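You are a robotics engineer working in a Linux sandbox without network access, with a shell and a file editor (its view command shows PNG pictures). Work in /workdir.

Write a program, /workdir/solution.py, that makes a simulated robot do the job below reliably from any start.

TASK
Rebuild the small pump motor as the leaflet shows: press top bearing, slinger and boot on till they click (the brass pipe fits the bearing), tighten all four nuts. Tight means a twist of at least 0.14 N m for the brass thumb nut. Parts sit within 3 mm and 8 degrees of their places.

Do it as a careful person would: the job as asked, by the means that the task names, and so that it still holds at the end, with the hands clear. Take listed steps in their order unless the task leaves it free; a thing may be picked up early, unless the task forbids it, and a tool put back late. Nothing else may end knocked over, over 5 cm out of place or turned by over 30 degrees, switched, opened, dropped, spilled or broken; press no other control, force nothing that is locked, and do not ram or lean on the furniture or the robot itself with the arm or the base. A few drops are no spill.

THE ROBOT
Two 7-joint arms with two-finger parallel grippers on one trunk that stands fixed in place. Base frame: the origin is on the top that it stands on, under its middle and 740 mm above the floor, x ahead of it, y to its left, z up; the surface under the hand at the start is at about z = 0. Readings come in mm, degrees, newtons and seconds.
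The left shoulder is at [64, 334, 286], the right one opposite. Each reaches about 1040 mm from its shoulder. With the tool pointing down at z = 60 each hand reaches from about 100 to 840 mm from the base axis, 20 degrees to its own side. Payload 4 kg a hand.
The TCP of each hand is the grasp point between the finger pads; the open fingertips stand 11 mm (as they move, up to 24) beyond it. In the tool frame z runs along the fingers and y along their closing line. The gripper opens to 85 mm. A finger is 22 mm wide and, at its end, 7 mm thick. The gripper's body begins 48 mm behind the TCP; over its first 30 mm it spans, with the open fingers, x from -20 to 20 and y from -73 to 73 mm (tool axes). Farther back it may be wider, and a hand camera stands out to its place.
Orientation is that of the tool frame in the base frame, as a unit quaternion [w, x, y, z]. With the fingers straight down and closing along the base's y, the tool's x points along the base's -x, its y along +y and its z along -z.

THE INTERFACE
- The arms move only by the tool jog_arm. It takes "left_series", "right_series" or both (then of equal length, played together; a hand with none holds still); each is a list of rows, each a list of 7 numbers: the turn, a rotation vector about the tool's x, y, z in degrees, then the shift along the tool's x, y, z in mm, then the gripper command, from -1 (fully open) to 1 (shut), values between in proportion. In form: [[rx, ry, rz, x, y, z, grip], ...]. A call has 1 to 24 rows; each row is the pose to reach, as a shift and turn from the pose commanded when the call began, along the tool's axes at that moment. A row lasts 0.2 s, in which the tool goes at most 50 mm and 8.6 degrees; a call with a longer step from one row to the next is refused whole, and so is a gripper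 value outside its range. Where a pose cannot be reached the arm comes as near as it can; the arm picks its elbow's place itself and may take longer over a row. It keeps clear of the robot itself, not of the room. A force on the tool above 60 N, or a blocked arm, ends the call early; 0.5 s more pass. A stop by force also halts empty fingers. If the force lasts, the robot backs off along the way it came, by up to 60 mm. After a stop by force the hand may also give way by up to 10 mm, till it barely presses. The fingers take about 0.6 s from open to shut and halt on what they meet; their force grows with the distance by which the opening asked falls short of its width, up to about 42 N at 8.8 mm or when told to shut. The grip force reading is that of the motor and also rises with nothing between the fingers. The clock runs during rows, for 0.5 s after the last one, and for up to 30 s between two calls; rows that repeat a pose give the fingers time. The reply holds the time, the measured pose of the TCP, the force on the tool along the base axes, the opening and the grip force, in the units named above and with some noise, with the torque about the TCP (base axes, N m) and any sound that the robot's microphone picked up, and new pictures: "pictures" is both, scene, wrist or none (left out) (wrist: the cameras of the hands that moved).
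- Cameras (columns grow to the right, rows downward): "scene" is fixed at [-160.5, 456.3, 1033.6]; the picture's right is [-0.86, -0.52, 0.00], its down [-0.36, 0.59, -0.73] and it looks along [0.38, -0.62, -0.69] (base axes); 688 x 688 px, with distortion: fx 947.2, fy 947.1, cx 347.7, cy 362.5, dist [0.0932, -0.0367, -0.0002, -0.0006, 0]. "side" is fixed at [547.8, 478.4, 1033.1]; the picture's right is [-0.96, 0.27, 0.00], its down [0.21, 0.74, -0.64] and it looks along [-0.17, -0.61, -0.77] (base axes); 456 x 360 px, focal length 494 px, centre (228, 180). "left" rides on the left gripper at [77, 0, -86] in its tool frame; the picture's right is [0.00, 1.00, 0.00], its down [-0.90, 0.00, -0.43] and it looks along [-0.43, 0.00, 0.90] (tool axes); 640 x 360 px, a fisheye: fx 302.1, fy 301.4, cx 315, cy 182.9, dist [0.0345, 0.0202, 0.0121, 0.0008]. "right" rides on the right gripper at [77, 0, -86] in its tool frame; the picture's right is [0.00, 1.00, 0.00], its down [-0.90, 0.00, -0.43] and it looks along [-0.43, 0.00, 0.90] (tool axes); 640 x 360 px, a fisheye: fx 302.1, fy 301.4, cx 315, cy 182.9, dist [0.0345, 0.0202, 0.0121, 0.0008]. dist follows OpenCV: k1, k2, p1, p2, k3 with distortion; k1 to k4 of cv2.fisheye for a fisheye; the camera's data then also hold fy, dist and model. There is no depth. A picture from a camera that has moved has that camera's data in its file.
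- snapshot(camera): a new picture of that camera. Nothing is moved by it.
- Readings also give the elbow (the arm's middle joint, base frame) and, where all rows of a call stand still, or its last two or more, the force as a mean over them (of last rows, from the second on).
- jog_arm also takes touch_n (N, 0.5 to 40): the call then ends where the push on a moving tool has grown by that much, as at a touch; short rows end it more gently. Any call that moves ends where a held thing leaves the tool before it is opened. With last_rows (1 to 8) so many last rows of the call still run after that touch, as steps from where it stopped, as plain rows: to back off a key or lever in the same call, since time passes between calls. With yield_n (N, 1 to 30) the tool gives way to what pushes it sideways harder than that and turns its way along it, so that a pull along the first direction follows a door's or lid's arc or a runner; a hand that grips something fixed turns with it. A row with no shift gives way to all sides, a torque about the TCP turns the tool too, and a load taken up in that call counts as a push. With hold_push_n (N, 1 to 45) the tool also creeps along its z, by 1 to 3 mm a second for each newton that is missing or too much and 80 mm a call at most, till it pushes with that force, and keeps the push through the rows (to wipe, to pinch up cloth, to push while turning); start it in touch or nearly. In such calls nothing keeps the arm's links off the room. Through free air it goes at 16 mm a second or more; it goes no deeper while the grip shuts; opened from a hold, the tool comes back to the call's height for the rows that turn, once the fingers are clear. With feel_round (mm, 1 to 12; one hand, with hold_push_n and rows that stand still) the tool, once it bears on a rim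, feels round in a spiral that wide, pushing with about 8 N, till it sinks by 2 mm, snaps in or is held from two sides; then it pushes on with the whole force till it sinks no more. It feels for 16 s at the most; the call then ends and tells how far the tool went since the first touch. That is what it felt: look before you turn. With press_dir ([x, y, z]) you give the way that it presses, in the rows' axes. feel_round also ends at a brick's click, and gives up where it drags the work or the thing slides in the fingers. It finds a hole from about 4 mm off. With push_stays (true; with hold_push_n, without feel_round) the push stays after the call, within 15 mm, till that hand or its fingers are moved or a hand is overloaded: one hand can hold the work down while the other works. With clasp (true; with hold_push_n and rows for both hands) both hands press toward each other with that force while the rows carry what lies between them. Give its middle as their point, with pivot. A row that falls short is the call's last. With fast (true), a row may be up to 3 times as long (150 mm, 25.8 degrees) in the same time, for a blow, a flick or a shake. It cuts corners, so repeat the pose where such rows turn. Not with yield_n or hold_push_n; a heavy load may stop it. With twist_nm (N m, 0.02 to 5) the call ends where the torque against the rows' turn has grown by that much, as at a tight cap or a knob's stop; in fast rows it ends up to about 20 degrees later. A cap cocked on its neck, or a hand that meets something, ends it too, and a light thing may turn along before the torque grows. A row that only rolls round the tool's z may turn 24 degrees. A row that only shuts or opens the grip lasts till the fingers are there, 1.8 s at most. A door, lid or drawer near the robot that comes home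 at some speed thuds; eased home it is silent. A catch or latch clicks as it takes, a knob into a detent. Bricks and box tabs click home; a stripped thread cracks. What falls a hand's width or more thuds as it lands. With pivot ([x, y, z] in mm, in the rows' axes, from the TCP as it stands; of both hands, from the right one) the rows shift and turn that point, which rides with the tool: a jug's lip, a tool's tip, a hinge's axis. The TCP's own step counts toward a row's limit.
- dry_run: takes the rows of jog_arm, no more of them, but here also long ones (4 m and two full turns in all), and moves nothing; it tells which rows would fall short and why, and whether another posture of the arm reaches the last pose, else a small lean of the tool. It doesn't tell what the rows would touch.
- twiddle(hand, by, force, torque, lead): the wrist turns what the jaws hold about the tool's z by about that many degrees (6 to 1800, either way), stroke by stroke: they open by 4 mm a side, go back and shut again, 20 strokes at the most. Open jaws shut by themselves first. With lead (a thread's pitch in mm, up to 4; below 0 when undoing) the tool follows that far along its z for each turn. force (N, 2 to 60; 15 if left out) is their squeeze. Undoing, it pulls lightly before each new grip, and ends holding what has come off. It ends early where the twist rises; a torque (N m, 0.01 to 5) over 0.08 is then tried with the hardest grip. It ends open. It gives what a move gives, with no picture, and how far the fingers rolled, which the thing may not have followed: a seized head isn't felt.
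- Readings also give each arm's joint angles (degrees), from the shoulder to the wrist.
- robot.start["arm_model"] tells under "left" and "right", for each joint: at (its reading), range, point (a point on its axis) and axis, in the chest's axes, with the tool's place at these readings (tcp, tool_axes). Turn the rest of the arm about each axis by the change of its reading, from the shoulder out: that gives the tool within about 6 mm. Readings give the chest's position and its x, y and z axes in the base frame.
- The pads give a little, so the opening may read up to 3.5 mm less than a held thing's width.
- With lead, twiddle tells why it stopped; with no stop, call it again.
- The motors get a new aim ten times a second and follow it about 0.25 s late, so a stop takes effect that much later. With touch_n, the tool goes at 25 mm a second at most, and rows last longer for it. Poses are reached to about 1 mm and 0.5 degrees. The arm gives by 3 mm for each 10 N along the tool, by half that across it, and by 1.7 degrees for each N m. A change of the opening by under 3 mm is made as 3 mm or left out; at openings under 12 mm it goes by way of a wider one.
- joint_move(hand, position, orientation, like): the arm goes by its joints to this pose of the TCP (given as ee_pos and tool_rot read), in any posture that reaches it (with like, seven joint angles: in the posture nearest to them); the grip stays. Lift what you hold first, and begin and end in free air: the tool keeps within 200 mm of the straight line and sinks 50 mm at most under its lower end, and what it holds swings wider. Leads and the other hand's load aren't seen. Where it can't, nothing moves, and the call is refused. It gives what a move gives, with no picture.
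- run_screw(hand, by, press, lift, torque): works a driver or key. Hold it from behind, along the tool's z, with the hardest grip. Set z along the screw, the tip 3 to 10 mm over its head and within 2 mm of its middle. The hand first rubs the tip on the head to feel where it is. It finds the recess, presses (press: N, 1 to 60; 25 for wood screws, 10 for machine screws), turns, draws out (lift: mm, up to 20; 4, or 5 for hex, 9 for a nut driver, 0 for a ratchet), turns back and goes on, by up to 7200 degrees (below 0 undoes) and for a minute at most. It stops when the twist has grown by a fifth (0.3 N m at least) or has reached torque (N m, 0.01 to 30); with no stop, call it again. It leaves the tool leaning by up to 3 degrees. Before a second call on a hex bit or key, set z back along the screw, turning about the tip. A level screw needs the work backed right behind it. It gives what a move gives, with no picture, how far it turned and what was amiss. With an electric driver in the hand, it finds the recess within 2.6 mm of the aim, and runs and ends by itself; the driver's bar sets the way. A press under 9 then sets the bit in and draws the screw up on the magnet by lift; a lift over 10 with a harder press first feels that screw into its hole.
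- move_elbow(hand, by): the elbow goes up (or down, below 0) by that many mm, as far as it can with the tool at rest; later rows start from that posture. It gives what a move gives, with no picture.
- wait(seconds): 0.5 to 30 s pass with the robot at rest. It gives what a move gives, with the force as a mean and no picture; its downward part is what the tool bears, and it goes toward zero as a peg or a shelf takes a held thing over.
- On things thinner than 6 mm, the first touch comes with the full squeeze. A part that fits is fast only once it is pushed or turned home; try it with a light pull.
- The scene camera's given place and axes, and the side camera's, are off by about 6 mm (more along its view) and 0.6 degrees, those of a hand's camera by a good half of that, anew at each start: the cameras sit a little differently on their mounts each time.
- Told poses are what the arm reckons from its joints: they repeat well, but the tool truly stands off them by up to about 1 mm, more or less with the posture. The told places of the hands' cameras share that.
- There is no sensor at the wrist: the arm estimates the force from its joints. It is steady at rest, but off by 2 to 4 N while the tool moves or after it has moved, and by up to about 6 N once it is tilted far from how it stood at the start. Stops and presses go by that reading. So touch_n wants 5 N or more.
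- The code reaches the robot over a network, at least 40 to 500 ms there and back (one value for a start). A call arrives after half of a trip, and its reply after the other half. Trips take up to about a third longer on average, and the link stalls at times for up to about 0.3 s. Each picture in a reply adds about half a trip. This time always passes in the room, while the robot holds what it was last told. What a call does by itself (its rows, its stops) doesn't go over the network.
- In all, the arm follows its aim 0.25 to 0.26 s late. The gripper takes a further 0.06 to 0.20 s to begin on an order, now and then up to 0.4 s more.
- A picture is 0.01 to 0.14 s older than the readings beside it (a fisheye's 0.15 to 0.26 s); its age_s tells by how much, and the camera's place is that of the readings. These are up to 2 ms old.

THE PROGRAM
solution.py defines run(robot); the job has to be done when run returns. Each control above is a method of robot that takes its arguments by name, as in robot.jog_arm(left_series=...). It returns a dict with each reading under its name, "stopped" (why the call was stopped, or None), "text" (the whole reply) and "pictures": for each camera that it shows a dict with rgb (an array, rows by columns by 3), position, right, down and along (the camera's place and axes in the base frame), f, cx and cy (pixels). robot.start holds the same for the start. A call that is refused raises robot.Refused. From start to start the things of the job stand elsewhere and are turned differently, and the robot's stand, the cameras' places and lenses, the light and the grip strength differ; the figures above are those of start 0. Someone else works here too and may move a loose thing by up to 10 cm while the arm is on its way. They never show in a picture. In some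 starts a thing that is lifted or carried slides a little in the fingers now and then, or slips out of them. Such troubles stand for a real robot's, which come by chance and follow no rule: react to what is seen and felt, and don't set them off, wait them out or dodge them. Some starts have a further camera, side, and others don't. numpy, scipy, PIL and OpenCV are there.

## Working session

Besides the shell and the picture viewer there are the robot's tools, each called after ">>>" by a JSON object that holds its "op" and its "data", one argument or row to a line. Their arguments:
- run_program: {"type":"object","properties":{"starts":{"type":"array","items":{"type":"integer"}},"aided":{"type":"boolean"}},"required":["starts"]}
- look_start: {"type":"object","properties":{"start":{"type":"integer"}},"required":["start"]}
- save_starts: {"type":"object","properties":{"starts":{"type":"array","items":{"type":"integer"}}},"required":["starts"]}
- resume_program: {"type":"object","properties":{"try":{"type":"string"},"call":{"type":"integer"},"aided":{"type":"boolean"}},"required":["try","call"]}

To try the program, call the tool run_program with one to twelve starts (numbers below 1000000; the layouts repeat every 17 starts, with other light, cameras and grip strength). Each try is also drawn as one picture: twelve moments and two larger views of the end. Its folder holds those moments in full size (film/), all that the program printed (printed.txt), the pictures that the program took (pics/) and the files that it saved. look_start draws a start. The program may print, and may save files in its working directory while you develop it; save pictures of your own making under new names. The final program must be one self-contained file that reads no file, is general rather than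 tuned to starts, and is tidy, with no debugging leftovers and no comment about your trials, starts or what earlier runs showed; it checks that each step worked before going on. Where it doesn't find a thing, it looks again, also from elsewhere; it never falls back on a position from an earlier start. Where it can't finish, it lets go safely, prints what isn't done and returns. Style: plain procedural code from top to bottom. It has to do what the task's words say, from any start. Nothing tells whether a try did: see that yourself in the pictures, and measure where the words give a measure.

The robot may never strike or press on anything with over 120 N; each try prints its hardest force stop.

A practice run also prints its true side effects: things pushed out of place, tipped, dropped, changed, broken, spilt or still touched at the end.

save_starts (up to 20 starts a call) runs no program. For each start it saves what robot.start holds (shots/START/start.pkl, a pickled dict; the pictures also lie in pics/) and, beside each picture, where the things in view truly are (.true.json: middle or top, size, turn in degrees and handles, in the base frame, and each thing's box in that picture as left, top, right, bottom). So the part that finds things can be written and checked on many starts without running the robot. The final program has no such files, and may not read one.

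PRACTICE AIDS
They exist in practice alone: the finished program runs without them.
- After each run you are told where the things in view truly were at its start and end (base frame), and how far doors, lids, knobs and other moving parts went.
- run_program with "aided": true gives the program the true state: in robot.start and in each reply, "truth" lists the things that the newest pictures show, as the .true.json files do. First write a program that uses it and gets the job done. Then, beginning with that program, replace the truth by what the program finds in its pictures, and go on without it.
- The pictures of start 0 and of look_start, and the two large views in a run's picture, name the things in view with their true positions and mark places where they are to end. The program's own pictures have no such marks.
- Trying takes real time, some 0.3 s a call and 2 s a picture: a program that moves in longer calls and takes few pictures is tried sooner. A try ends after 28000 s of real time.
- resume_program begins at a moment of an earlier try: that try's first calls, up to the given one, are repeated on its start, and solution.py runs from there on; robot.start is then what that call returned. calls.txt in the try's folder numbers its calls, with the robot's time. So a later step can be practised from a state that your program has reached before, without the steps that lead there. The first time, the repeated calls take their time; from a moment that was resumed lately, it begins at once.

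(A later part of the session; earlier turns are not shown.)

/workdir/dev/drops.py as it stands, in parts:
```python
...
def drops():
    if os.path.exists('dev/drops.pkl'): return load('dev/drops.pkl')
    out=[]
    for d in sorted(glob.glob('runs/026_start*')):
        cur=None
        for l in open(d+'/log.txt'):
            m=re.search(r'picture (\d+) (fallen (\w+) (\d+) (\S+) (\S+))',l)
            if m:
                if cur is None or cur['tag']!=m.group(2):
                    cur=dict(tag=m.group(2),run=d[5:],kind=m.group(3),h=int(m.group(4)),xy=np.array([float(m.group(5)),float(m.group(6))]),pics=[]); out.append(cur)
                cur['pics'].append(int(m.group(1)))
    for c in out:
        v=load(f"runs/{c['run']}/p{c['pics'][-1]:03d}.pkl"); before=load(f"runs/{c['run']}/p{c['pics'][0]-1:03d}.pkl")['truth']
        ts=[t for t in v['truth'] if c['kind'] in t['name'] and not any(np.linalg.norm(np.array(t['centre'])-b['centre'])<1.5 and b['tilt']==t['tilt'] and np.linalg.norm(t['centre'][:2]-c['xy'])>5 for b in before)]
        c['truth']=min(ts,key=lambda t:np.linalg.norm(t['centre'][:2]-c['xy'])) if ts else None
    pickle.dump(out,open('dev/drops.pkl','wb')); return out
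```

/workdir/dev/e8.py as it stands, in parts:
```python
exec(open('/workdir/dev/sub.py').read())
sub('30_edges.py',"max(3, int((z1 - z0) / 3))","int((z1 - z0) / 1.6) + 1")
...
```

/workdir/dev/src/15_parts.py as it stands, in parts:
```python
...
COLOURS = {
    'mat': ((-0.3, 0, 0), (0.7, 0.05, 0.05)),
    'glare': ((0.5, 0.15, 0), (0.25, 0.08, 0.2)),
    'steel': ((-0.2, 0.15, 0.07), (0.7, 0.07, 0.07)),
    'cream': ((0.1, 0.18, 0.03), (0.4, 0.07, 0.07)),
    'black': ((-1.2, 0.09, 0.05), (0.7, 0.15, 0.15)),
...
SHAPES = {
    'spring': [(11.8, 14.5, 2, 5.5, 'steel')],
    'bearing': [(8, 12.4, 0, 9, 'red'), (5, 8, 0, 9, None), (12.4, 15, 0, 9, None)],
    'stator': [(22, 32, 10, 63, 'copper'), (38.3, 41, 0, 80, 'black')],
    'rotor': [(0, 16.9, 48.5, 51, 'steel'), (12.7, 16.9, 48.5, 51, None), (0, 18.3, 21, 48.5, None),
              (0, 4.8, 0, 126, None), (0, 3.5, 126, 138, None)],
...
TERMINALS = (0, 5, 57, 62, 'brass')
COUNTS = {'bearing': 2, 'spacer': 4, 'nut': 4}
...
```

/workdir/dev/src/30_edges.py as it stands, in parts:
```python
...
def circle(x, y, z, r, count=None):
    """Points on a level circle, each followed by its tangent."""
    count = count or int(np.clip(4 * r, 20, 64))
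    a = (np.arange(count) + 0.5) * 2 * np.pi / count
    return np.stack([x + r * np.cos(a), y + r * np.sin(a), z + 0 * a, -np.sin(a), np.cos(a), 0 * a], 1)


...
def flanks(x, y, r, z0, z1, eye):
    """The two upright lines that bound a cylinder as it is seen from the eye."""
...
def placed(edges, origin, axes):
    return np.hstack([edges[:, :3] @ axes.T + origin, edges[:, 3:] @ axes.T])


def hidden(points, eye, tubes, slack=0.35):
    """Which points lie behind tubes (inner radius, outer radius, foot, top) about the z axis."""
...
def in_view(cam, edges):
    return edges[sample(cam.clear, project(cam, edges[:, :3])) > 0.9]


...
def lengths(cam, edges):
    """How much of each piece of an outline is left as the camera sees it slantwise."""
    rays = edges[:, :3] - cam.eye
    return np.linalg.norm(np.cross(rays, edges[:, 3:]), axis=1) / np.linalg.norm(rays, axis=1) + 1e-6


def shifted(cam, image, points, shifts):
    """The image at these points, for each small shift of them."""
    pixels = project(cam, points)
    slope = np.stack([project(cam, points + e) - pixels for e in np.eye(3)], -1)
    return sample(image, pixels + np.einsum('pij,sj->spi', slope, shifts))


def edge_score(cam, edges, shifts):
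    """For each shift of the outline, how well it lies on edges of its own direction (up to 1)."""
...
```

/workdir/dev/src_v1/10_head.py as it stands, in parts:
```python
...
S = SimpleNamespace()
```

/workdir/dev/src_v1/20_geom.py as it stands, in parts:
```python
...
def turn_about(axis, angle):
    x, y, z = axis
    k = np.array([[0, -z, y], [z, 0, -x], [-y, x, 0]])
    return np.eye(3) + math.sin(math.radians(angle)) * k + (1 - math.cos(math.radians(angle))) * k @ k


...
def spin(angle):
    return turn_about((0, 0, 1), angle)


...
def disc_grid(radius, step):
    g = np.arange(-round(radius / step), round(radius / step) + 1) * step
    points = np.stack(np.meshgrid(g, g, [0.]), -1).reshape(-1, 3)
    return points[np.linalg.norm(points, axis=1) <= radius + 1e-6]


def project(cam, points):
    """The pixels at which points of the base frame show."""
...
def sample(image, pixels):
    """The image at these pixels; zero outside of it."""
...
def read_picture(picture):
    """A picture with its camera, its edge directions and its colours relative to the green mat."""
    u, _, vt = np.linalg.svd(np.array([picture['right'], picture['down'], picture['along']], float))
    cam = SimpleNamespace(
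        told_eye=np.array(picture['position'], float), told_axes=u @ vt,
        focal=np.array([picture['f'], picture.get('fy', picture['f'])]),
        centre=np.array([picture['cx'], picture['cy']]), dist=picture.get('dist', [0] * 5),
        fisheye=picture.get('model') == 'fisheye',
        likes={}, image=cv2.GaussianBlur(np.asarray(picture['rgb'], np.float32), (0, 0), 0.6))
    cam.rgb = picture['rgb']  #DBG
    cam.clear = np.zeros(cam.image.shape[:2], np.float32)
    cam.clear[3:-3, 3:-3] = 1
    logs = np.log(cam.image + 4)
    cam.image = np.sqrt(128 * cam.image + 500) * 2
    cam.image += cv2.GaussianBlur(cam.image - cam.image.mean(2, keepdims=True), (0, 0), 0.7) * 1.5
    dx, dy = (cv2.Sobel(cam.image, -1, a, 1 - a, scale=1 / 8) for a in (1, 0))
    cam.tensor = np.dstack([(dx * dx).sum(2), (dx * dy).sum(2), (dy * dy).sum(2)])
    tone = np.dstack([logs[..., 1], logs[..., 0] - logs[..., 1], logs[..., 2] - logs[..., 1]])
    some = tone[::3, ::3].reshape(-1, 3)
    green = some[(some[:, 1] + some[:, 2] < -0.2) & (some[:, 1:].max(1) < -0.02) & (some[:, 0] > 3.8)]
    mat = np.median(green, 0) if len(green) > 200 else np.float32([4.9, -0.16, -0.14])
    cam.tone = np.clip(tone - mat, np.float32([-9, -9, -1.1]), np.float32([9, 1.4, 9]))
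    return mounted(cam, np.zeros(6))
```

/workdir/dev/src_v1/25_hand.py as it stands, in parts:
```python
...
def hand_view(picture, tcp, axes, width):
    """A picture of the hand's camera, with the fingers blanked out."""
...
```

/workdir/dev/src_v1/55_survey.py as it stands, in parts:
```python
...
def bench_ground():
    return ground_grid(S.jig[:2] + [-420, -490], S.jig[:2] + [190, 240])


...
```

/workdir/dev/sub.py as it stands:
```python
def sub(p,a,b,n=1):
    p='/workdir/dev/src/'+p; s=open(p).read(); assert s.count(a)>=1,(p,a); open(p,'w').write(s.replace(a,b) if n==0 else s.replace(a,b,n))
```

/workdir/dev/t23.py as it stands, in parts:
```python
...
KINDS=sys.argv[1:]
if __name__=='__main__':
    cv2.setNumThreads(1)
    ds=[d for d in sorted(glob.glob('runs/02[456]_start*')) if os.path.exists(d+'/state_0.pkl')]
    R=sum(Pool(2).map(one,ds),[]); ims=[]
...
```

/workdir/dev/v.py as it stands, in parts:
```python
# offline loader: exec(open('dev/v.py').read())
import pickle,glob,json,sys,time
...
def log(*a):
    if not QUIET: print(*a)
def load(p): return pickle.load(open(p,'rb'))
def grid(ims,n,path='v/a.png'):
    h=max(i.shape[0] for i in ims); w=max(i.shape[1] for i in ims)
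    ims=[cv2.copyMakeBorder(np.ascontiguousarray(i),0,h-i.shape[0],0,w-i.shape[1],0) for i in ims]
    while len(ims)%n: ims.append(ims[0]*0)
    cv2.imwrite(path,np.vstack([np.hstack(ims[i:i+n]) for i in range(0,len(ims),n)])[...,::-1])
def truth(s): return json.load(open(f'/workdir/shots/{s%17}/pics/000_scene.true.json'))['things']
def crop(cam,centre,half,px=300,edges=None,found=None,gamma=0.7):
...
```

View /workdir/v/a.png

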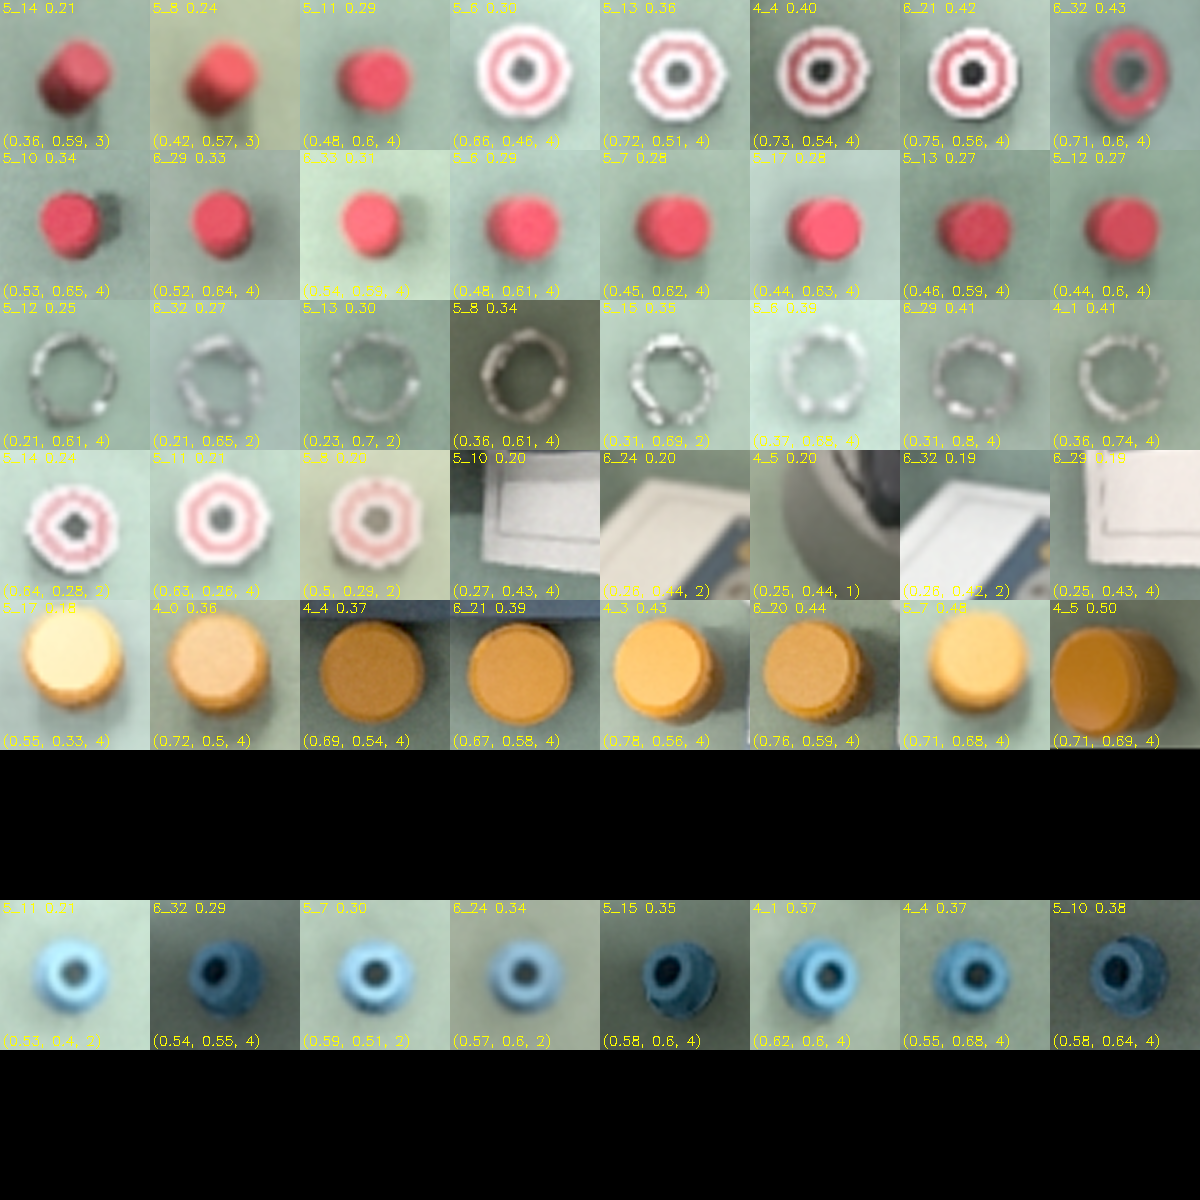

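```bash
cd /workdir; cat > dev/src/40_find.py <<'E'

# ---------------------------------------------------------------- how parts look

def radius_of(kind):
    return max(tube[1] for tube in SHAPES[kind])


def reach_of(kind):
    return 58 if kind == 'bell' else radius_of(kind)


def height_of(kind):
    return max(tube[3] for tube in SHAPES[kind])


def resting(kind, xy, tilt=0, yaw=0, **more):
    """A part on the bench: its middle is over xy, and its top is tilted toward the yaw."""
    return SimpleNamespace(**{'kind': kind, 'xy': np.array(xy), 'tilt': tilt, 'yaw': yaw, 'tight': False, **more})


def frame_of(part):
    """The place of a resting part's foot, and its axes."""
    axes = spin(part.yaw) @ turn_about((0, 1, 0), part.tilt)
    low = (rim_points(part.kind) @ axes[2]).min() if part.tilt else 0
    return np.array([*(part.xy - axes[:2, 2] * height_of(part.kind) / 2), S.bench - low]), axes


@functools.lru_cache(None)
def rim_points(kind):
    """Points on the outer rims of a part, in its own frame."""
    rims = [circle(0, 0, z, outer, 24) for _, outer, *ends, _ in SHAPES[kind] for z in ends]
    return np.vstack(rims + [circle(0, 0, 4, reach_of(kind), 24)] * (kind == 'bell'))[:, :3]


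def part_outline(kind, eye):
    """The edges of a part that show from the eye, in the part's frame."""
    tubes, height = [tube[:4] for tube in SHAPES[kind]], height_of(kind)
    near, far = (3, 2) if eye[2] > height / 2 else (2, 3)
    side_on = np.hypot(*eye[:2]) > 1.2 * abs(eye[2] - height / 2)
    rims = {(r, tube[near]) for tube in tubes for r in tube[:2] if r}
    rims |= {(tube[1], tube[far]) for tube in tubes if side_on or tube[far] in (0, height) and tube[3] - tube[2] > 8}
    edges = [circle(0, 0, z, r) for r, z in sorted(rims)]
    edges += [flanks(0, 0, outer, z0, z1, eye) for _, outer, z0, z1 in tubes if z1 - z0 > (3 if side_on else 15)]
    edges = np.vstack(edges)
    return edges[~hidden(edges[:, :3], eye, tubes)]


def outline_in(cam, kind, foot, axes):
    """The edges of a part that the camera sees, in the base frame."""
    return in_view(cam, placed(part_outline(kind, (cam.eye - foot) @ axes), foot, axes))


def likeness(cam, colour):
    """How much each pixel looks like that colour (0 to 1), also where glare has washed it out."""
    def near(middle, spread):
        return 1 / (1 + (((cam.tone - np.float32(middle)) / np.float32(spread)) ** 2).sum(-1) ** 2 / 4)

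    if colour not in cam.likes:
        middle, spread = np.array(COLOURS[colour])
        like = near(middle, spread)
        if colour in ('red', 'blue', 'orange', 'brass'):
            pale = 0.35 * middle + 0.65 * np.array([0, 0.15, 0.07])
            like = np.maximum(like, 0.85 * near([0.4, *pale[1:]], [0.4, *np.maximum(0.35 * spread[1:], 0.08)]))
        cam.likes[colour] = np.maximum(like, 0.6 * near(*COLOURS['glare'])) if colour == 'brass' else like
    return cam.likes[colour]


@functools.lru_cache(None)
def skin(tube, grown=0):
    """Points all over a tube that has grown by that much."""
    inner, outer, z0, z1 = np.array(tube[:4]) + [0, grown, -grown, grown]
    rings = [(inner + share * (outer - inner), z) for share in (0.3, 0.7) for z in (z0, z1)]
    rings += [(outer, z) for z in np.linspace(z0, z1, 2 + int((z1 - z0) / 5))[1:-1]]
    return np.vstack([circle(0, 0, z, r, 16)[:, :3] for r, z in rings])


def colour_score(cam, kind, foot, axes, shifts):
    """For each shift, how well a part has its colours, with the mat all round it and not in its bore."""
    tubes, eye = [tube[:4] for tube in SHAPES[kind]], (cam.eye - foot) @ axes

    def share(points, colour):
        points = in_view(cam, points @ axes.T + foot)
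        return shifted(cam, likeness(cam, colour), points, shifts).sum(1) / (len(points) + 1e-6), len(points) ** 0.5

    faces = [share(skin(tube)[~hidden(skin(tube), eye, tubes)], tube[4])
             for tube in SHAPES[kind] + [TERMINALS] * (kind == 'capacitor') if tube[4]]
    halo = np.vstack([skin(tube, 2.5) for tube in tubes])
    halo = halo[~hidden(2 * halo - eye, eye, [(0, *tube[1:]) for tube in tubes], -1.2)]
    score = sum(s * weight for s, weight in faces) / (sum(weight for _, weight in faces) + 1e-6)
    if kind in ('spring', 'bearing'):
        score *= 1 - share(circle(0, 0, 6, tubes[0][0] / 2.5, 8)[:, :3], SHAPES[kind][0][4])[0]
    return score * (0.3 + 0.7 * share(halo, 'mat')[0])


def match(cams, part, reach, step=0.7, leeway=0.):
    """The part at its best place within reach: how sure that is (0 to 1), and how much of the pictures it explains.

    The leeway is added to the score of its edges, where they may be faint or not yet well placed.
    """
    frame, shifts = frame_of(part), disc_grid(reach, step)
    outlines = [outline_in(cam, part.kind, *frame) for cam in cams]
    edges = np.mean([edge_score(cam, outline, shifts) for cam, outline in zip(cams, outlines)], 0)
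    colours = np.mean([colour_score(cam, part.kind, *frame, shifts) for cam in cams], 0)
    scores = (edges + leeway + 0.2 * (part.kind == 'spring')) * colours
    best, length = scores.argmax(), sum(lengths(cam, outline).sum() for cam, outline in zip(cams, outlines))
    return resting(part.kind, part.xy + shifts[best, :2], part.tilt, part.yaw, sure=scores[best], edges=edges[best],
                   merit=scores[best] * length ** 0.4)


# ---------------------------------------------------------------- finding the parts

def view_weight(cam, points):
    """How well the camera sees these points: best from near, from above and clear of the fingers."""
    d = cam.eye - points
    return sample(cam.clear, project(cam, points)) * (d[..., 2] / (d * d).sum(-1) * 300) ** 4


def best_views(cams, kind, xy, count=4):
    rim = circle(*xy, SHAPES[kind][0][3], SHAPES[kind][0][1], 12)[:, :3]
    weights = [view_weight(cam, rim).min() for cam in cams]
    return [cams[i] for i in np.argsort(weights)[::-1][:count] if weights[i] >= 0.1 * max(weights)]


def examine(cams, kind, xy):
    """Fits a part that stands upright near xy."""
    return match(best_views(cams, kind, xy), resting(kind, xy), 4 + radius_of(kind) / 5)


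def candidates(cams, kind, ground, count):
    """The cells of a ground grid where the part's plainest face has its colour, with the mat round it."""
    inner, outer, _, z, colour = SHAPES[kind][0]
    points, step, rim = ground + [0, 0, z], ground[1, 0, 0] - ground[0, 0, 0], radius_of(kind)
    total, weight = 0, 0.02
    for cam in cams:
        w = view_weight(cam, points)[..., None] ** 0.5
        likes = np.dstack([likeness(cam, colour) * (1 - likeness(cam, 'mat')), likeness(cam, 'mat')])
        total, weight = total + w * sample(likes, project(cam, points)), weight + w
    g = np.arange(-round((rim + 8) / step), round((rim + 8) / step) + 1) * step
    r = np.hypot(*np.meshgrid(g, g))
    face, around = (r >= inner) & (r <= outer), (r > rim + 2) & (r <= rim + 8)
    likes = np.float32(total / weight)
    face, around = (cv2.filter2D(likes[..., i], -1, ring / ring.sum(), borderType=cv2.BORDER_CONSTANT)
                    for i, ring in enumerate((face, around)))
    score = face * around ** (2 if kind == 'spacer' else 1)
    peaks = np.argwhere((score >= cv2.dilate(score, np.ones((9, 9)))) & (score > 0.03))
    return [ground[i, j, :2] for i, j in sorted(peaks, key=lambda p: -score[p[0], p[1]])[:count]]


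def ground_grid(low, high, step=2.):
    x, y = np.meshgrid(np.arange(low[0], high[0], step), np.arange(low[1], high[1], step), indexing='ij')
    return np.dstack([x, y, 0 * x + S.bench])


def find_parts(cams, wanted, ground, others=()):
    """The best match for each wanted kind of part, so that no two of them or of the others overlap."""
    rivals = {'nut', 'sleeve'} if {'nut', 'sleeve'} & set(wanted) else set()
    matches = [examine(cams, kind, xy) for kind in sorted(set(wanted) | rivals)
               for xy in candidates(cams, kind, ground, wanted.count(kind) + 20)]
    wanted, taken, found = list(wanted), list(others), []
    for part in sorted(matches, key=lambda p: -p.sure - (radius_of(p.kind) > 25)):
        if part.sure < LEAST or np.abs(part.xy - S.jig[:2]).max() < 62 or any(
                np.linalg.norm(part.xy - p.xy) < radius_of(part.kind) + reach_of(p.kind) - 6 for p in taken):
            continue
        taken.append(part)
        if part.kind in wanted:
            wanted.remove(part.kind)
            found.append(part)
    return found
LEAST=0.1

E
sed -n '/^def ear_outline/,$p' dev/src_v1/40_find.py >> dev/src/40_find.py; cat > dev/src/42_fallen.py <<'E'
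E
cat > dev/t22.py <<'E'
# upright finder on all saved first surveys
exec(open('dev/v.py').read())
import re,os,copy
from multiprocessing import Pool
QUIET=True
def first_survey(d):
    st=load(d+'/state_0.pkl'); n=len(re.findall(r'picture \d+',open(d+'/log.txt').read().split('=== step 0')[0]))
    cams=[]
    for i in range(1,n+1):
        v=load(f'{d}/p{i:03d}.pkl'); S.mount=st['mount']; cams.append(hand_view(v,v['tcp'],v['R'],v['width']))
    vars(S).update(st)
    bs=[t['centre'][:2] for p in sorted(glob.glob(d+'/p0*.pkl'))[:n] for t in load(p)['truth'] if 'bearing' in t['name']]
    st['loose']=[p for p in st['loose'] if p.kind!='bearing']+[resting('bearing',np.array(b)) for b in sorted({tuple(b) for b in bs})]
    return cams,st
def one(d):
    cams,st=first_survey(d); ref=st['loose']; out=[]
    for kind in SHAPES:
      hit=set()
      for xy in candidates(cams,kind,bench_ground(),22):
        p=examine(cams,kind,xy); xy=p.xy
        true=[i for i,q in enumerate(ref) if q.kind==kind and np.linalg.norm(q.xy-xy)<4]
        on=[q for q in ref if np.linalg.norm(q.xy-xy)<reach_of(q.kind)+radius_of(kind)-6]
        if not true and (np.abs(xy-S.jig[:2]).max()<62 or any(q.kind==kind or radius_of(q.kind)>25 for q in on)) or true and true[0] in hit: continue
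        hit|=set(true)
        ratio=1
        if on and not true: ratio=p.sure/examine(cams,on[0].kind,on[0].xy).sure
        if p.sure>0.08 or true:
            im=crop(best_views(cams,kind,xy)[0],[*xy,6],25,150).copy(); cv2.putText(im,'%s %.2f'%(d[7:].replace('start',''),p.sure),(2,12),0,.45,(255,255,0)); cv2.putText(im,'%.2f'%p.edges,(2,145),0,.45,(255,255,0))
            out.append((kind,'true' if true else 'on' if on else 'false',p.sure,im,ratio,on and on[0].kind))
      if len(hit)<COUNTS.get(kind,1): print('no candidate',d,kind)
    return out
if __name__=='__main__':
    cv2.setNumThreads(1)
    ds=[d for d in sorted(glob.glob('runs/02[456]_start*')) if os.path.exists(d+'/state_0.pkl')]
    R=sum(Pool(2).map(one,ds),[]); ims=[]
    for k in SHAPES:
        T=sorted([r for r in R if r[0]==k and r[1]=='true'],key=lambda r:r[2]); F=sorted([r for r in R if r[0]==k and r[1]=='false'],key=lambda r:-r[2]); O=sorted([r for r in R if r[0]==k and r[1]=='on'],key=lambda r:-r[4])
        print('%10s true'%k,np.array([T[i][2] for i in (0,1,2,len(T)//2)]),'false',np.array([f[2] for f in F[:3]]),'on',[(o[5],round(float(o[4]),2)) for o in O[:3]])
        ims+=[r[3] for r in T[:4]]+([r[3] for r in F]+[T[0][3]*0]*4)[:4]
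    grid(ims,8)
E
export OMP_NUM_THREADS=1; time python3 dev/t22.py
```

```text
no candidate runs/025_start10 spacer
    spring true [0.21 0.22 0.28 0.42] false [] on [('bearing', 0.96), ('bearing', 0.56), ('bearing', 0.45)]
   bearing true [0.1  0.2  0.25 0.44] false [0.16 0.1  0.09] on []
    stator true [0.31 0.32 0.34 0.4 ] false [] on []
     rotor true [0.25 0.27 0.27 0.32] false [0.09 0.09 0.09] on [('capacitor', 0.45), ('capacitor', 0.38), ('capacitor', 0.33)]
       fan true [0.21 0.21 0.24 0.36] false [] on []
    sleeve true [0.25 0.28 0.33 0.41] false [] on [('nut', 0.73), ('nut', 0.71), ('nut', 0.67)]
      bell true [0.21 0.24 0.27 0.29] false [0.13 0.13 0.12] on []
    spacer true [0.29 0.3  0.34 0.5 ] false [0.12 0.1  0.09] on []
       nut true [0.2  0.23 0.24 0.43] false [0.09] on [('sleeve', 0.86), ('sleeve', 0.81), ('sleeve', 0.77)]
   slinger true [0.23 0.27 0.28 0.37] false [] on []
 capacitor true [0.21 0.22 0.23 0.32] false [] on [('nut', 0.55), ('nut', 0.52), ('nut', 0.36)]
      boot true [0.26 0.33 0.36 0.41] false [0.11 0.11 0.1 ] on [('nut', 0.43), ('nut', 0.42), ('nut', 0.42)]
      pipe true [0.39 0.43 0.44 0.5 ] false [0.3  0.08] on [('nut', 0.46), ('nut', 0.4), ('nut', 0.35)]
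real	2m3.562s
user	3m52.038s
sys	0m3.189s
```

View /workdir/v/a.png

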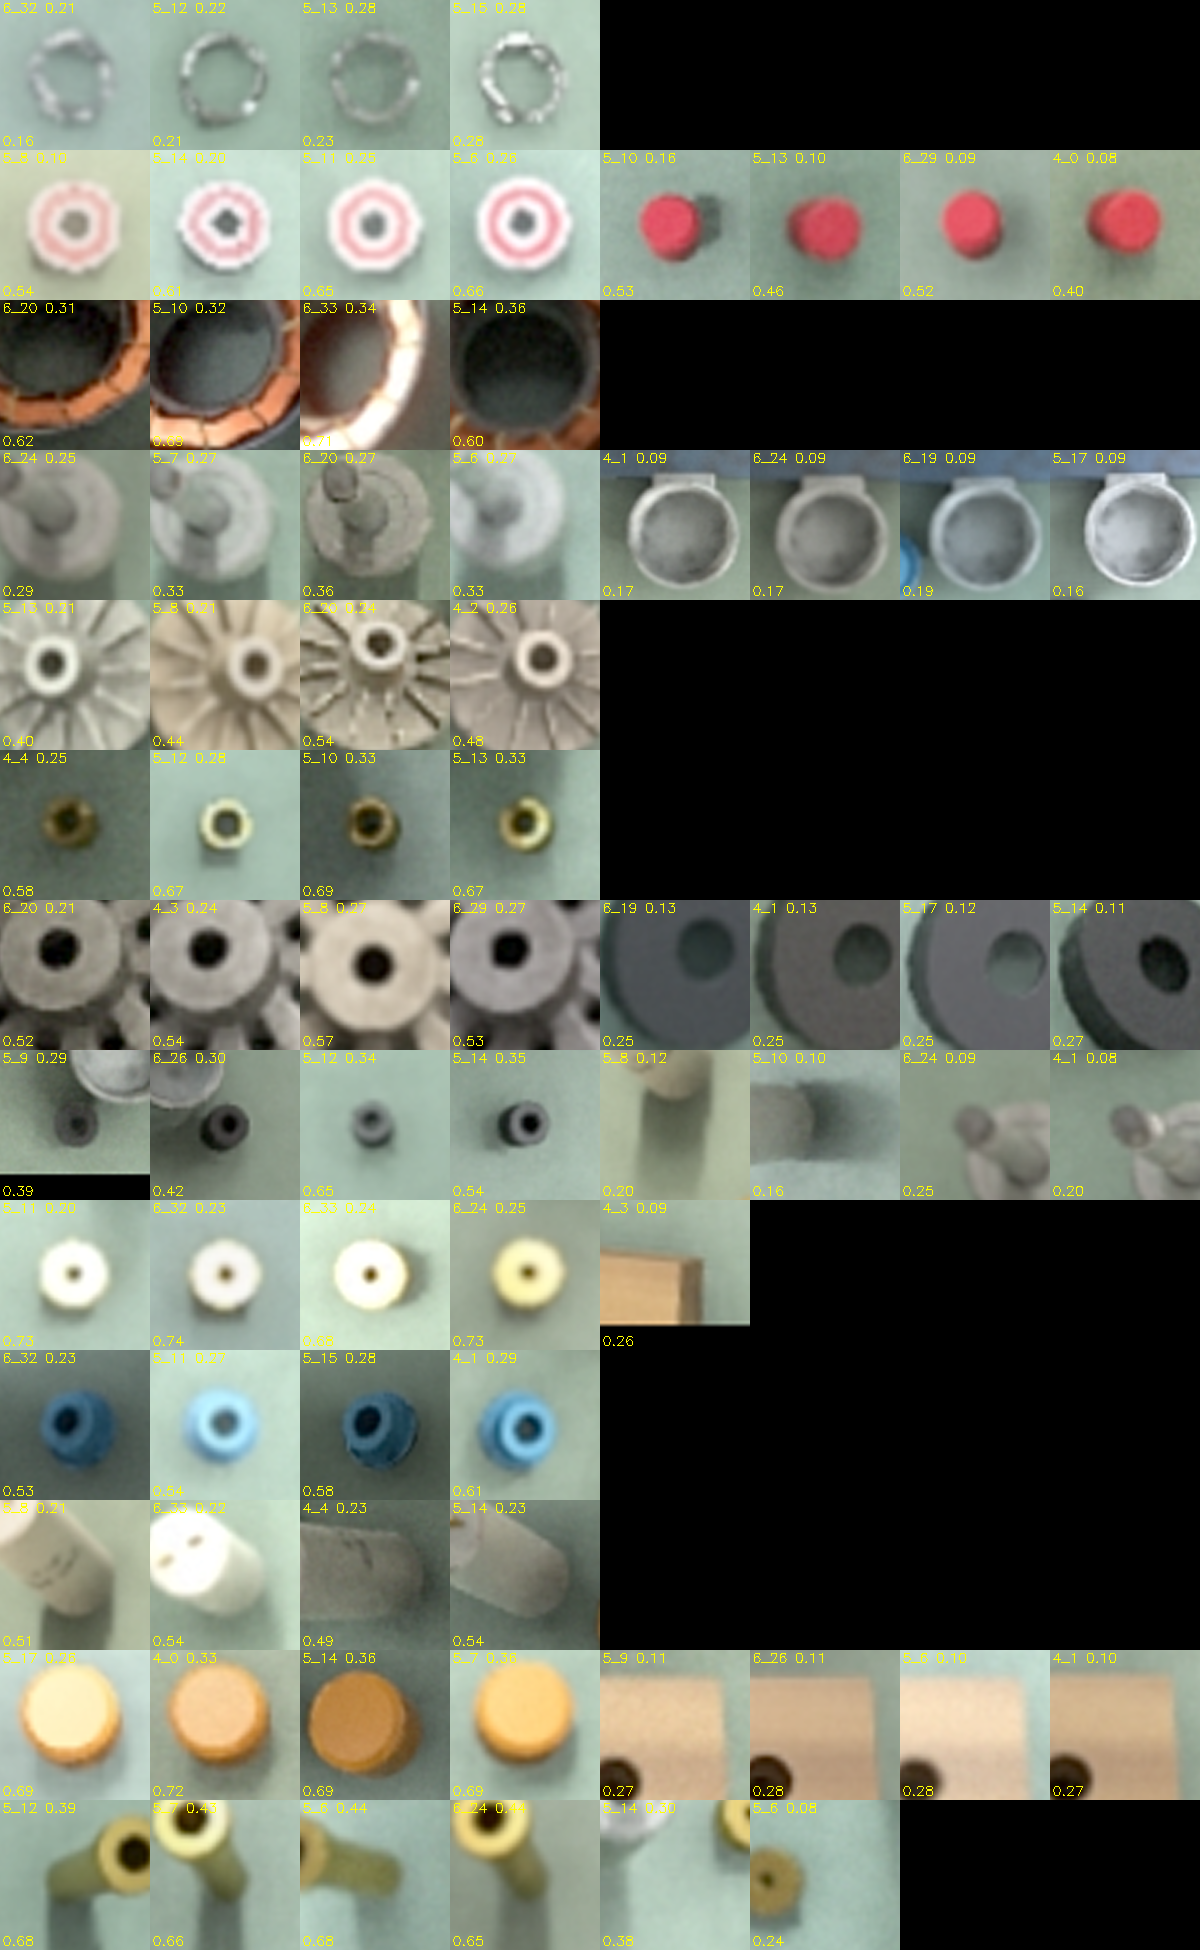

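```bash
cd /workdir; cat > dev/t24.py <<'E'
exec(open('dev/t22.py').read().split("def one")[0])
ims=[]
cams,st=first_survey('runs/025_start8')
for q in st['loose']:
    if q.kind=='bearing':
        p=examine(cams,'bearing',q.xy); print(p)
        for cam in best_views(cams,'bearing',q.xy):
            for r,z in ((3,6),(10.2,9),(18,4)):
                px=project(cam,circle(*p.xy,z,r,16)[:,:3]); print(r,sample(cam.tone,px).mean(0),sample(likeness(cam,'red'),px).mean(),sample(likeness(cam,'mat'),px).mean(),sample(np.float32(cam.rgb),px).mean(0))
            ims.append(crop(cam,[*q.xy,6],40,200))
cams,st=first_survey('runs/025_start10')
c=candidates(cams,'spacer',bench_ground(),22)
for q in st['loose']:
    if q.kind=='spacer':
        print(q.xy,q.sure,min(np.linalg.norm(q.xy-x) for x in c),examine(cams,'spacer',q.xy).sure,len(c),q.xy-S.jig[:2]); ims.append(crop(best_views(cams,'spacer',q.xy)[0],[*q.xy,6],40,200))
grid(ims,6)
E
python3 dev/t24.py
```

```text
namespace(kind='bearing', xy=array([  98.3, -596.3]), tilt=0, yaw=0, tight=False, sure=np.float64(0.09807193392138865), edges=np.float64(0.5434340491006937), merit=np.float64(1.0700239001264207))
3 [-0.32  0.13  0.09] 0.22422071 0.038412172 [128.62 121.36 106.1 ]
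10.2 [-0.01  0.33  0.16] 0.46895856 0.0015103868 [224.96 171.12 161.26]
18 [-0.03  0.04  0.03] 0.115817234 0.67323637 [166.08 171.6  141.89]
3 [-0.07  0.14  0.13] 0.23586527 0.018562267 [161.32 150.46 137.46]
10.2 [0.25 0.19 0.16] 0.31945735 0.006006718 [237.13 208.73 196.74]
18 [0.13 0.06 0.06] 0.12997092 0.34208748 [186.72 188.45 161.1 ]
namespace(kind='bearing', xy=array([ 219.2, -264.3]), tilt=0, yaw=0, tight=False, sure=np.float64(0.4237671345897941), edges=np.float64(0.6933347536261327), merit=np.float64(5.933567662796944))
3 [-1.86  0.08 -0.09] 0.051385008 0.02722445 [18.31 18.21 12.01]
10.2 [-1.35  1.16  0.16] 0.78651524 1.6269927e-05 [110.56  32.75  30.74]
18 [-0.84  0.   -0.04] 0.07995864 0.62191486 [58.04 63.01 48.12]
3 [-1.44  0.1  -0.04] 0.09953284 0.028653229 [33.98 32.87 24.97]
10.2 [-1.07  1.    0.14] 0.93980306 2.6859863e-05 [127.    45.72  42.09]
18 [-0.74  0.01 -0.02] 0.0937851 0.582559 [68.57 72.78 56.95]
3 [-1.1   0.12 -0.02] 0.14098835 0.029399287 [49.89 46.93 37.42]
10.2 [-0.76  0.82  0.13] 0.9093691 7.9390404e-05 [137.3   60.78  54.59]
18 [-0.51  0.04  0.  ] 0.11257977 0.5584927 [86.82 89.37 71.9 ]
3 [-0.97  0.17  0.02] 0.17642282 0.019030105 [58.34 53.35 43.66]
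10.2 [-0.63  0.67  0.11] 0.82285964 0.00013631277 [135.52  69.92  61.71]
18 [-0.51  0.03 -0.01] 0.102522105 0.7313627 [82.71 87.08 68.3 ]
[ 380.51 -349.69] 0.6192909919375117 0.9899494936611505 0.5626864505265977 22 [   1.3 -117.3]
[227.21 -46.39] 0.5302173385287328 0.0 0.49564771510156 22 [-152.  186.]
[ 301.21 -446.39] 0.5301443567567828 0.0 0.5039428243966817 22 [ -78. -214.]
```

View /workdir/v/a.png

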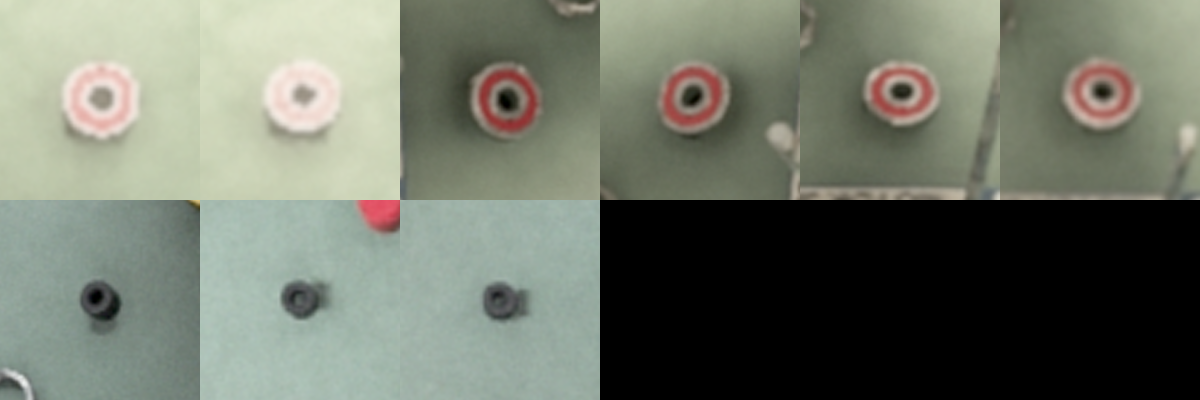

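```bash
cd /workdir; grep -a -n "found\|TROUBLE" runs/025_start10/log.txt | cut -c1-200; cat > dev/t24.py <<'E'
exec(open('dev/t22.py').read().split("def one")[0])
ims=[]
cams,st=first_survey('runs/025_start10')
c=candidates(cams,'spacer',bench_ground(),22)
for t in truth(10):
    if 'spacer' in t['name']:
        xy=np.array(t['centre'][:2]); p=examine(cams,'spacer',xy)
        print(xy,min(np.linalg.norm(xy-x) for x in c),p.sure,p.edges,xy-S.jig[:2]); ims+=[crop(cam,[*xy,6],40,200) for cam in (best_views(cams,'spacer',xy)*4)[:4]]
print(len(cams),[(p.kind,p.xy) for p in find_parts(cams,['spacer']*4,bench_ground())])
grid(ims,8)
E
python3 dev/t24.py
```

```text
37:[23 55/116] found 19 of 20 [('fan', [147.0, -654.0], 0.44), ('bell', [385.0, -648.0], 0.34), ('stator', [133.0, -528.0], 0.26), ('bearing', [482.0, -302.0], 0.63), ('bearing', [480.0, -226.0], 0.62
70:[39 94/208] found 19 of 20 [('fan', [147.0, -654.0], 0.44), ('bell', [385.0, -648.0], 0.34), ('stator', [133.0, -528.0], 0.26), ('bearing', [483.0, -302.0], 0.62), ('spacer', [381.0, -350.0], 0.62)
332:[168 349/718] TROUBLE the sleeve is no longer where it was
364:[185 381/775] found 14 of 15 [('bell', [385.0, -648.0], 0.33), ('bearing', [455.0, -392.0], 0.67), ('spacer', [227.0, -46.0], 0.56), ('boot', [281.0, -158.0], 0.55), ('nut', [262.0, -241.0], 0.51)
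397:[201 416/839] found 14 of 15 [('bell', [385.0, -648.0], 0.33), ('bearing', [455.0, -392.0], 0.69), ('nut', [261.0, -241.0], 0.6), ('spacer', [381.0, -350.0], 0.59), ('pipe', [383.0, -448.0], 0.59)
[ 381. -350.] 0.43822123724142914 0.5597873409640644 0.6726225869698441 [   1.79 -117.61]
[228. -46.] 0.8806797180095013 0.4962011395035192 0.5790050418991566 [-151.21  186.39]
[ 302. -446.] 0.8806797180095013 0.503519485215613 0.6029052945189936 [ -77.21 -213.61]
[ 136. -315.] 63.847715893807134 0.18073693518106493 0.5522115414802478 [-243.21  -82.61]
19 [('spacer', array([ 380.51, -349.69])), ('spacer', array([ 301.21, -446.39])), ('spacer', array([227.21, -45.69])), ('spacer', array([ 434.41, -641.09]))]
```

View /workdir/v/a.png

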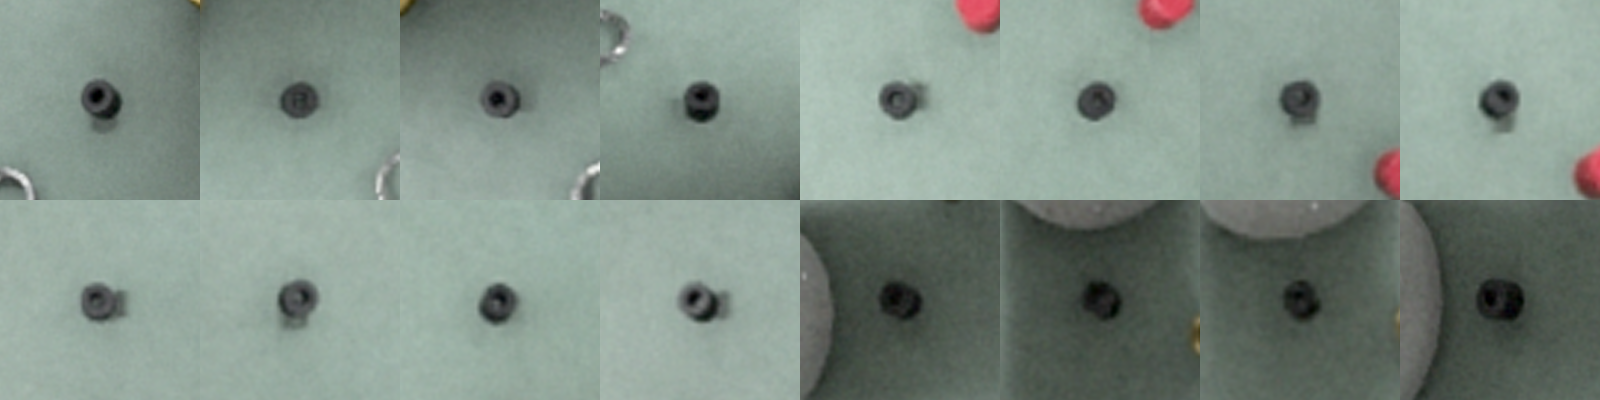

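```bash
cd /workdir; grep -a "=== step 1[2-6]\|inspect spacer\|take spacer" runs/025_start10/log.txt | cut -c1-200; cat runs/025_start10/printed.txt; cat > dev/e9.py <<'E'
exec(open('/workdir/dev/sub.py').read())
sub('20_geom.py',"""    cam.tone = np.clip(tone - mat, np.float32([-9, -9, -1.1]), np.float32([9, 1.4, 9]))
""","""    cam.tone = np.clip(tone - mat, np.float32([-9, -9, -1.1]), np.float32([9, 1.4, 9]))
    green = np.float32(np.hypot(*cv2.split(cv2.GaussianBlur(cam.tone, (0, 0), 1))[1:]) < 0.07)
    shade, weight = (cv2.GaussianBlur(image, (0, 0), 14) for image in (green * cam.tone[..., 0], green))
    cam.tone[..., 0] -= np.minimum(0.8 * shade / (weight + 0.1), 0)
""")
sub('55_survey.py','xxxx','') if 0 else 0
E
python3 dev/e9.py; python3 dev/t24.py; sed -i "s/^    bs=\[t.*/    for kind in ('bearing','spacer'):\n      bs=[t['centre'][:2] for p in sorted(glob.glob(d+'\/p0*.pkl'))[:n] for t in load(p)['truth'] if kind in t['name']]/; s/^    st\['loose'\]=\[p for.*/      st['loose']=[p for p in st['loose'] if p.kind!=kind]+[resting(kind,np.array(b)) for b in sorted({tuple(b) for b in bs})]/" dev/t22.py;  OMP_NUM_THREADS=1 python3 dev/t22.py
```

```text
[302 587/1231] === step 12 after call 302 fit spacer 1
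[305 592/1239] inspect spacer 0.18 0.24 -8
[305 592/1239] take spacer [ 380.5 -349.7   26.9  305.     0. ] 26
[323 616/1289] inspect spacer 0.55 0.55 0
[323 616/1289] === step 13 after call 323 fit spacer 2
[326 624/1301] inspect spacer 0.25 0.25 -4
[326 624/1301] === step 14 after call 326 fit spacer 3
[326 624/1302] take spacer [ 301.2 -447.1   26.9    0.     0. ] 26
[343 650/1351] inspect spacer 0.52 0.52 -2
[343 650/1351] === step 15 after call 343 fit spacer 4
[343 650/1351] take spacer [227.2 -45.7  26.9  45.    0. ] 26
[360 674/1400] inspect spacer 0.49 0.49 0
[360 674/1400] === step 16 after call 360 run on nut 1
Trouble: the sleeve is no longer where it was.
[ 381. -350.] 0.43822123724142914 0.5417714148098547 0.6726225869698441 [   1.79 -117.61]
[228. -46.] 0.8806797180095013 0.49400090035530536 0.5790050418991566 [-151.21  186.39]
[ 302. -446.] 0.8806797180095013 0.5019827559329051 0.6029052945189936 [ -77.21 -213.61]
[ 136. -315.] 1.3554677015297327 0.3381031845480864 0.5522115414802478 [-243.21  -82.61]
19 [('spacer', array([ 380.51, -349.69])), ('spacer', array([ 301.21, -446.39])), ('spacer', array([227.21, -45.69])), ('spacer', array([ 135.11, -315.09]))]
    spring true [0.2  0.22 0.27 0.42] false [] on [('bearing', 0.96), ('bearing', 0.56), ('bearing', 0.44)]
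   bearing true [0.1  0.2  0.25 0.45] false [0.15 0.09 0.09] on []
    stator true [0.29 0.3  0.31 0.36] false [] on []
     rotor true [0.26 0.28 0.28 0.33] false [0.1  0.09 0.09] on [('capacitor', 0.4), ('capacitor', 0.37), ('capacitor', 0.33)]
       fan true [0.21 0.21 0.25 0.38] false [] on []
    sleeve true [0.28 0.29 0.34 0.42] false [] on [('nut', 0.72), ('nut', 0.71), ('nut', 0.67)]
      bell true [0.25 0.27 0.28 0.32] false [0.14 0.14 0.14] on []
    spacer true [0.28 0.3  0.34 0.49] false [0.11 0.09] on []
       nut true [0.2  0.23 0.24 0.44] false [0.09] on [('sleeve', 0.86), ('sleeve', 0.81), ('sleeve', 0.77)]
   slinger true [0.27 0.29 0.29 0.37] false [] on []
 capacitor true [0.22 0.23 0.25 0.32] false [] on [('nut', 0.54), ('nut', 0.52), ('nut', 0.36)]
      boot true [0.26 0.33 0.36 0.41] false [0.11 0.11 0.11] on [('nut', 0.51), ('nut', 0.48), ('nut', 0.48)]
      pipe true [0.39 0.43 0.44 0.49] false [0.3  0.08] on [('nut', 0.46), ('nut', 0.4), ('nut', 0.35)]
```

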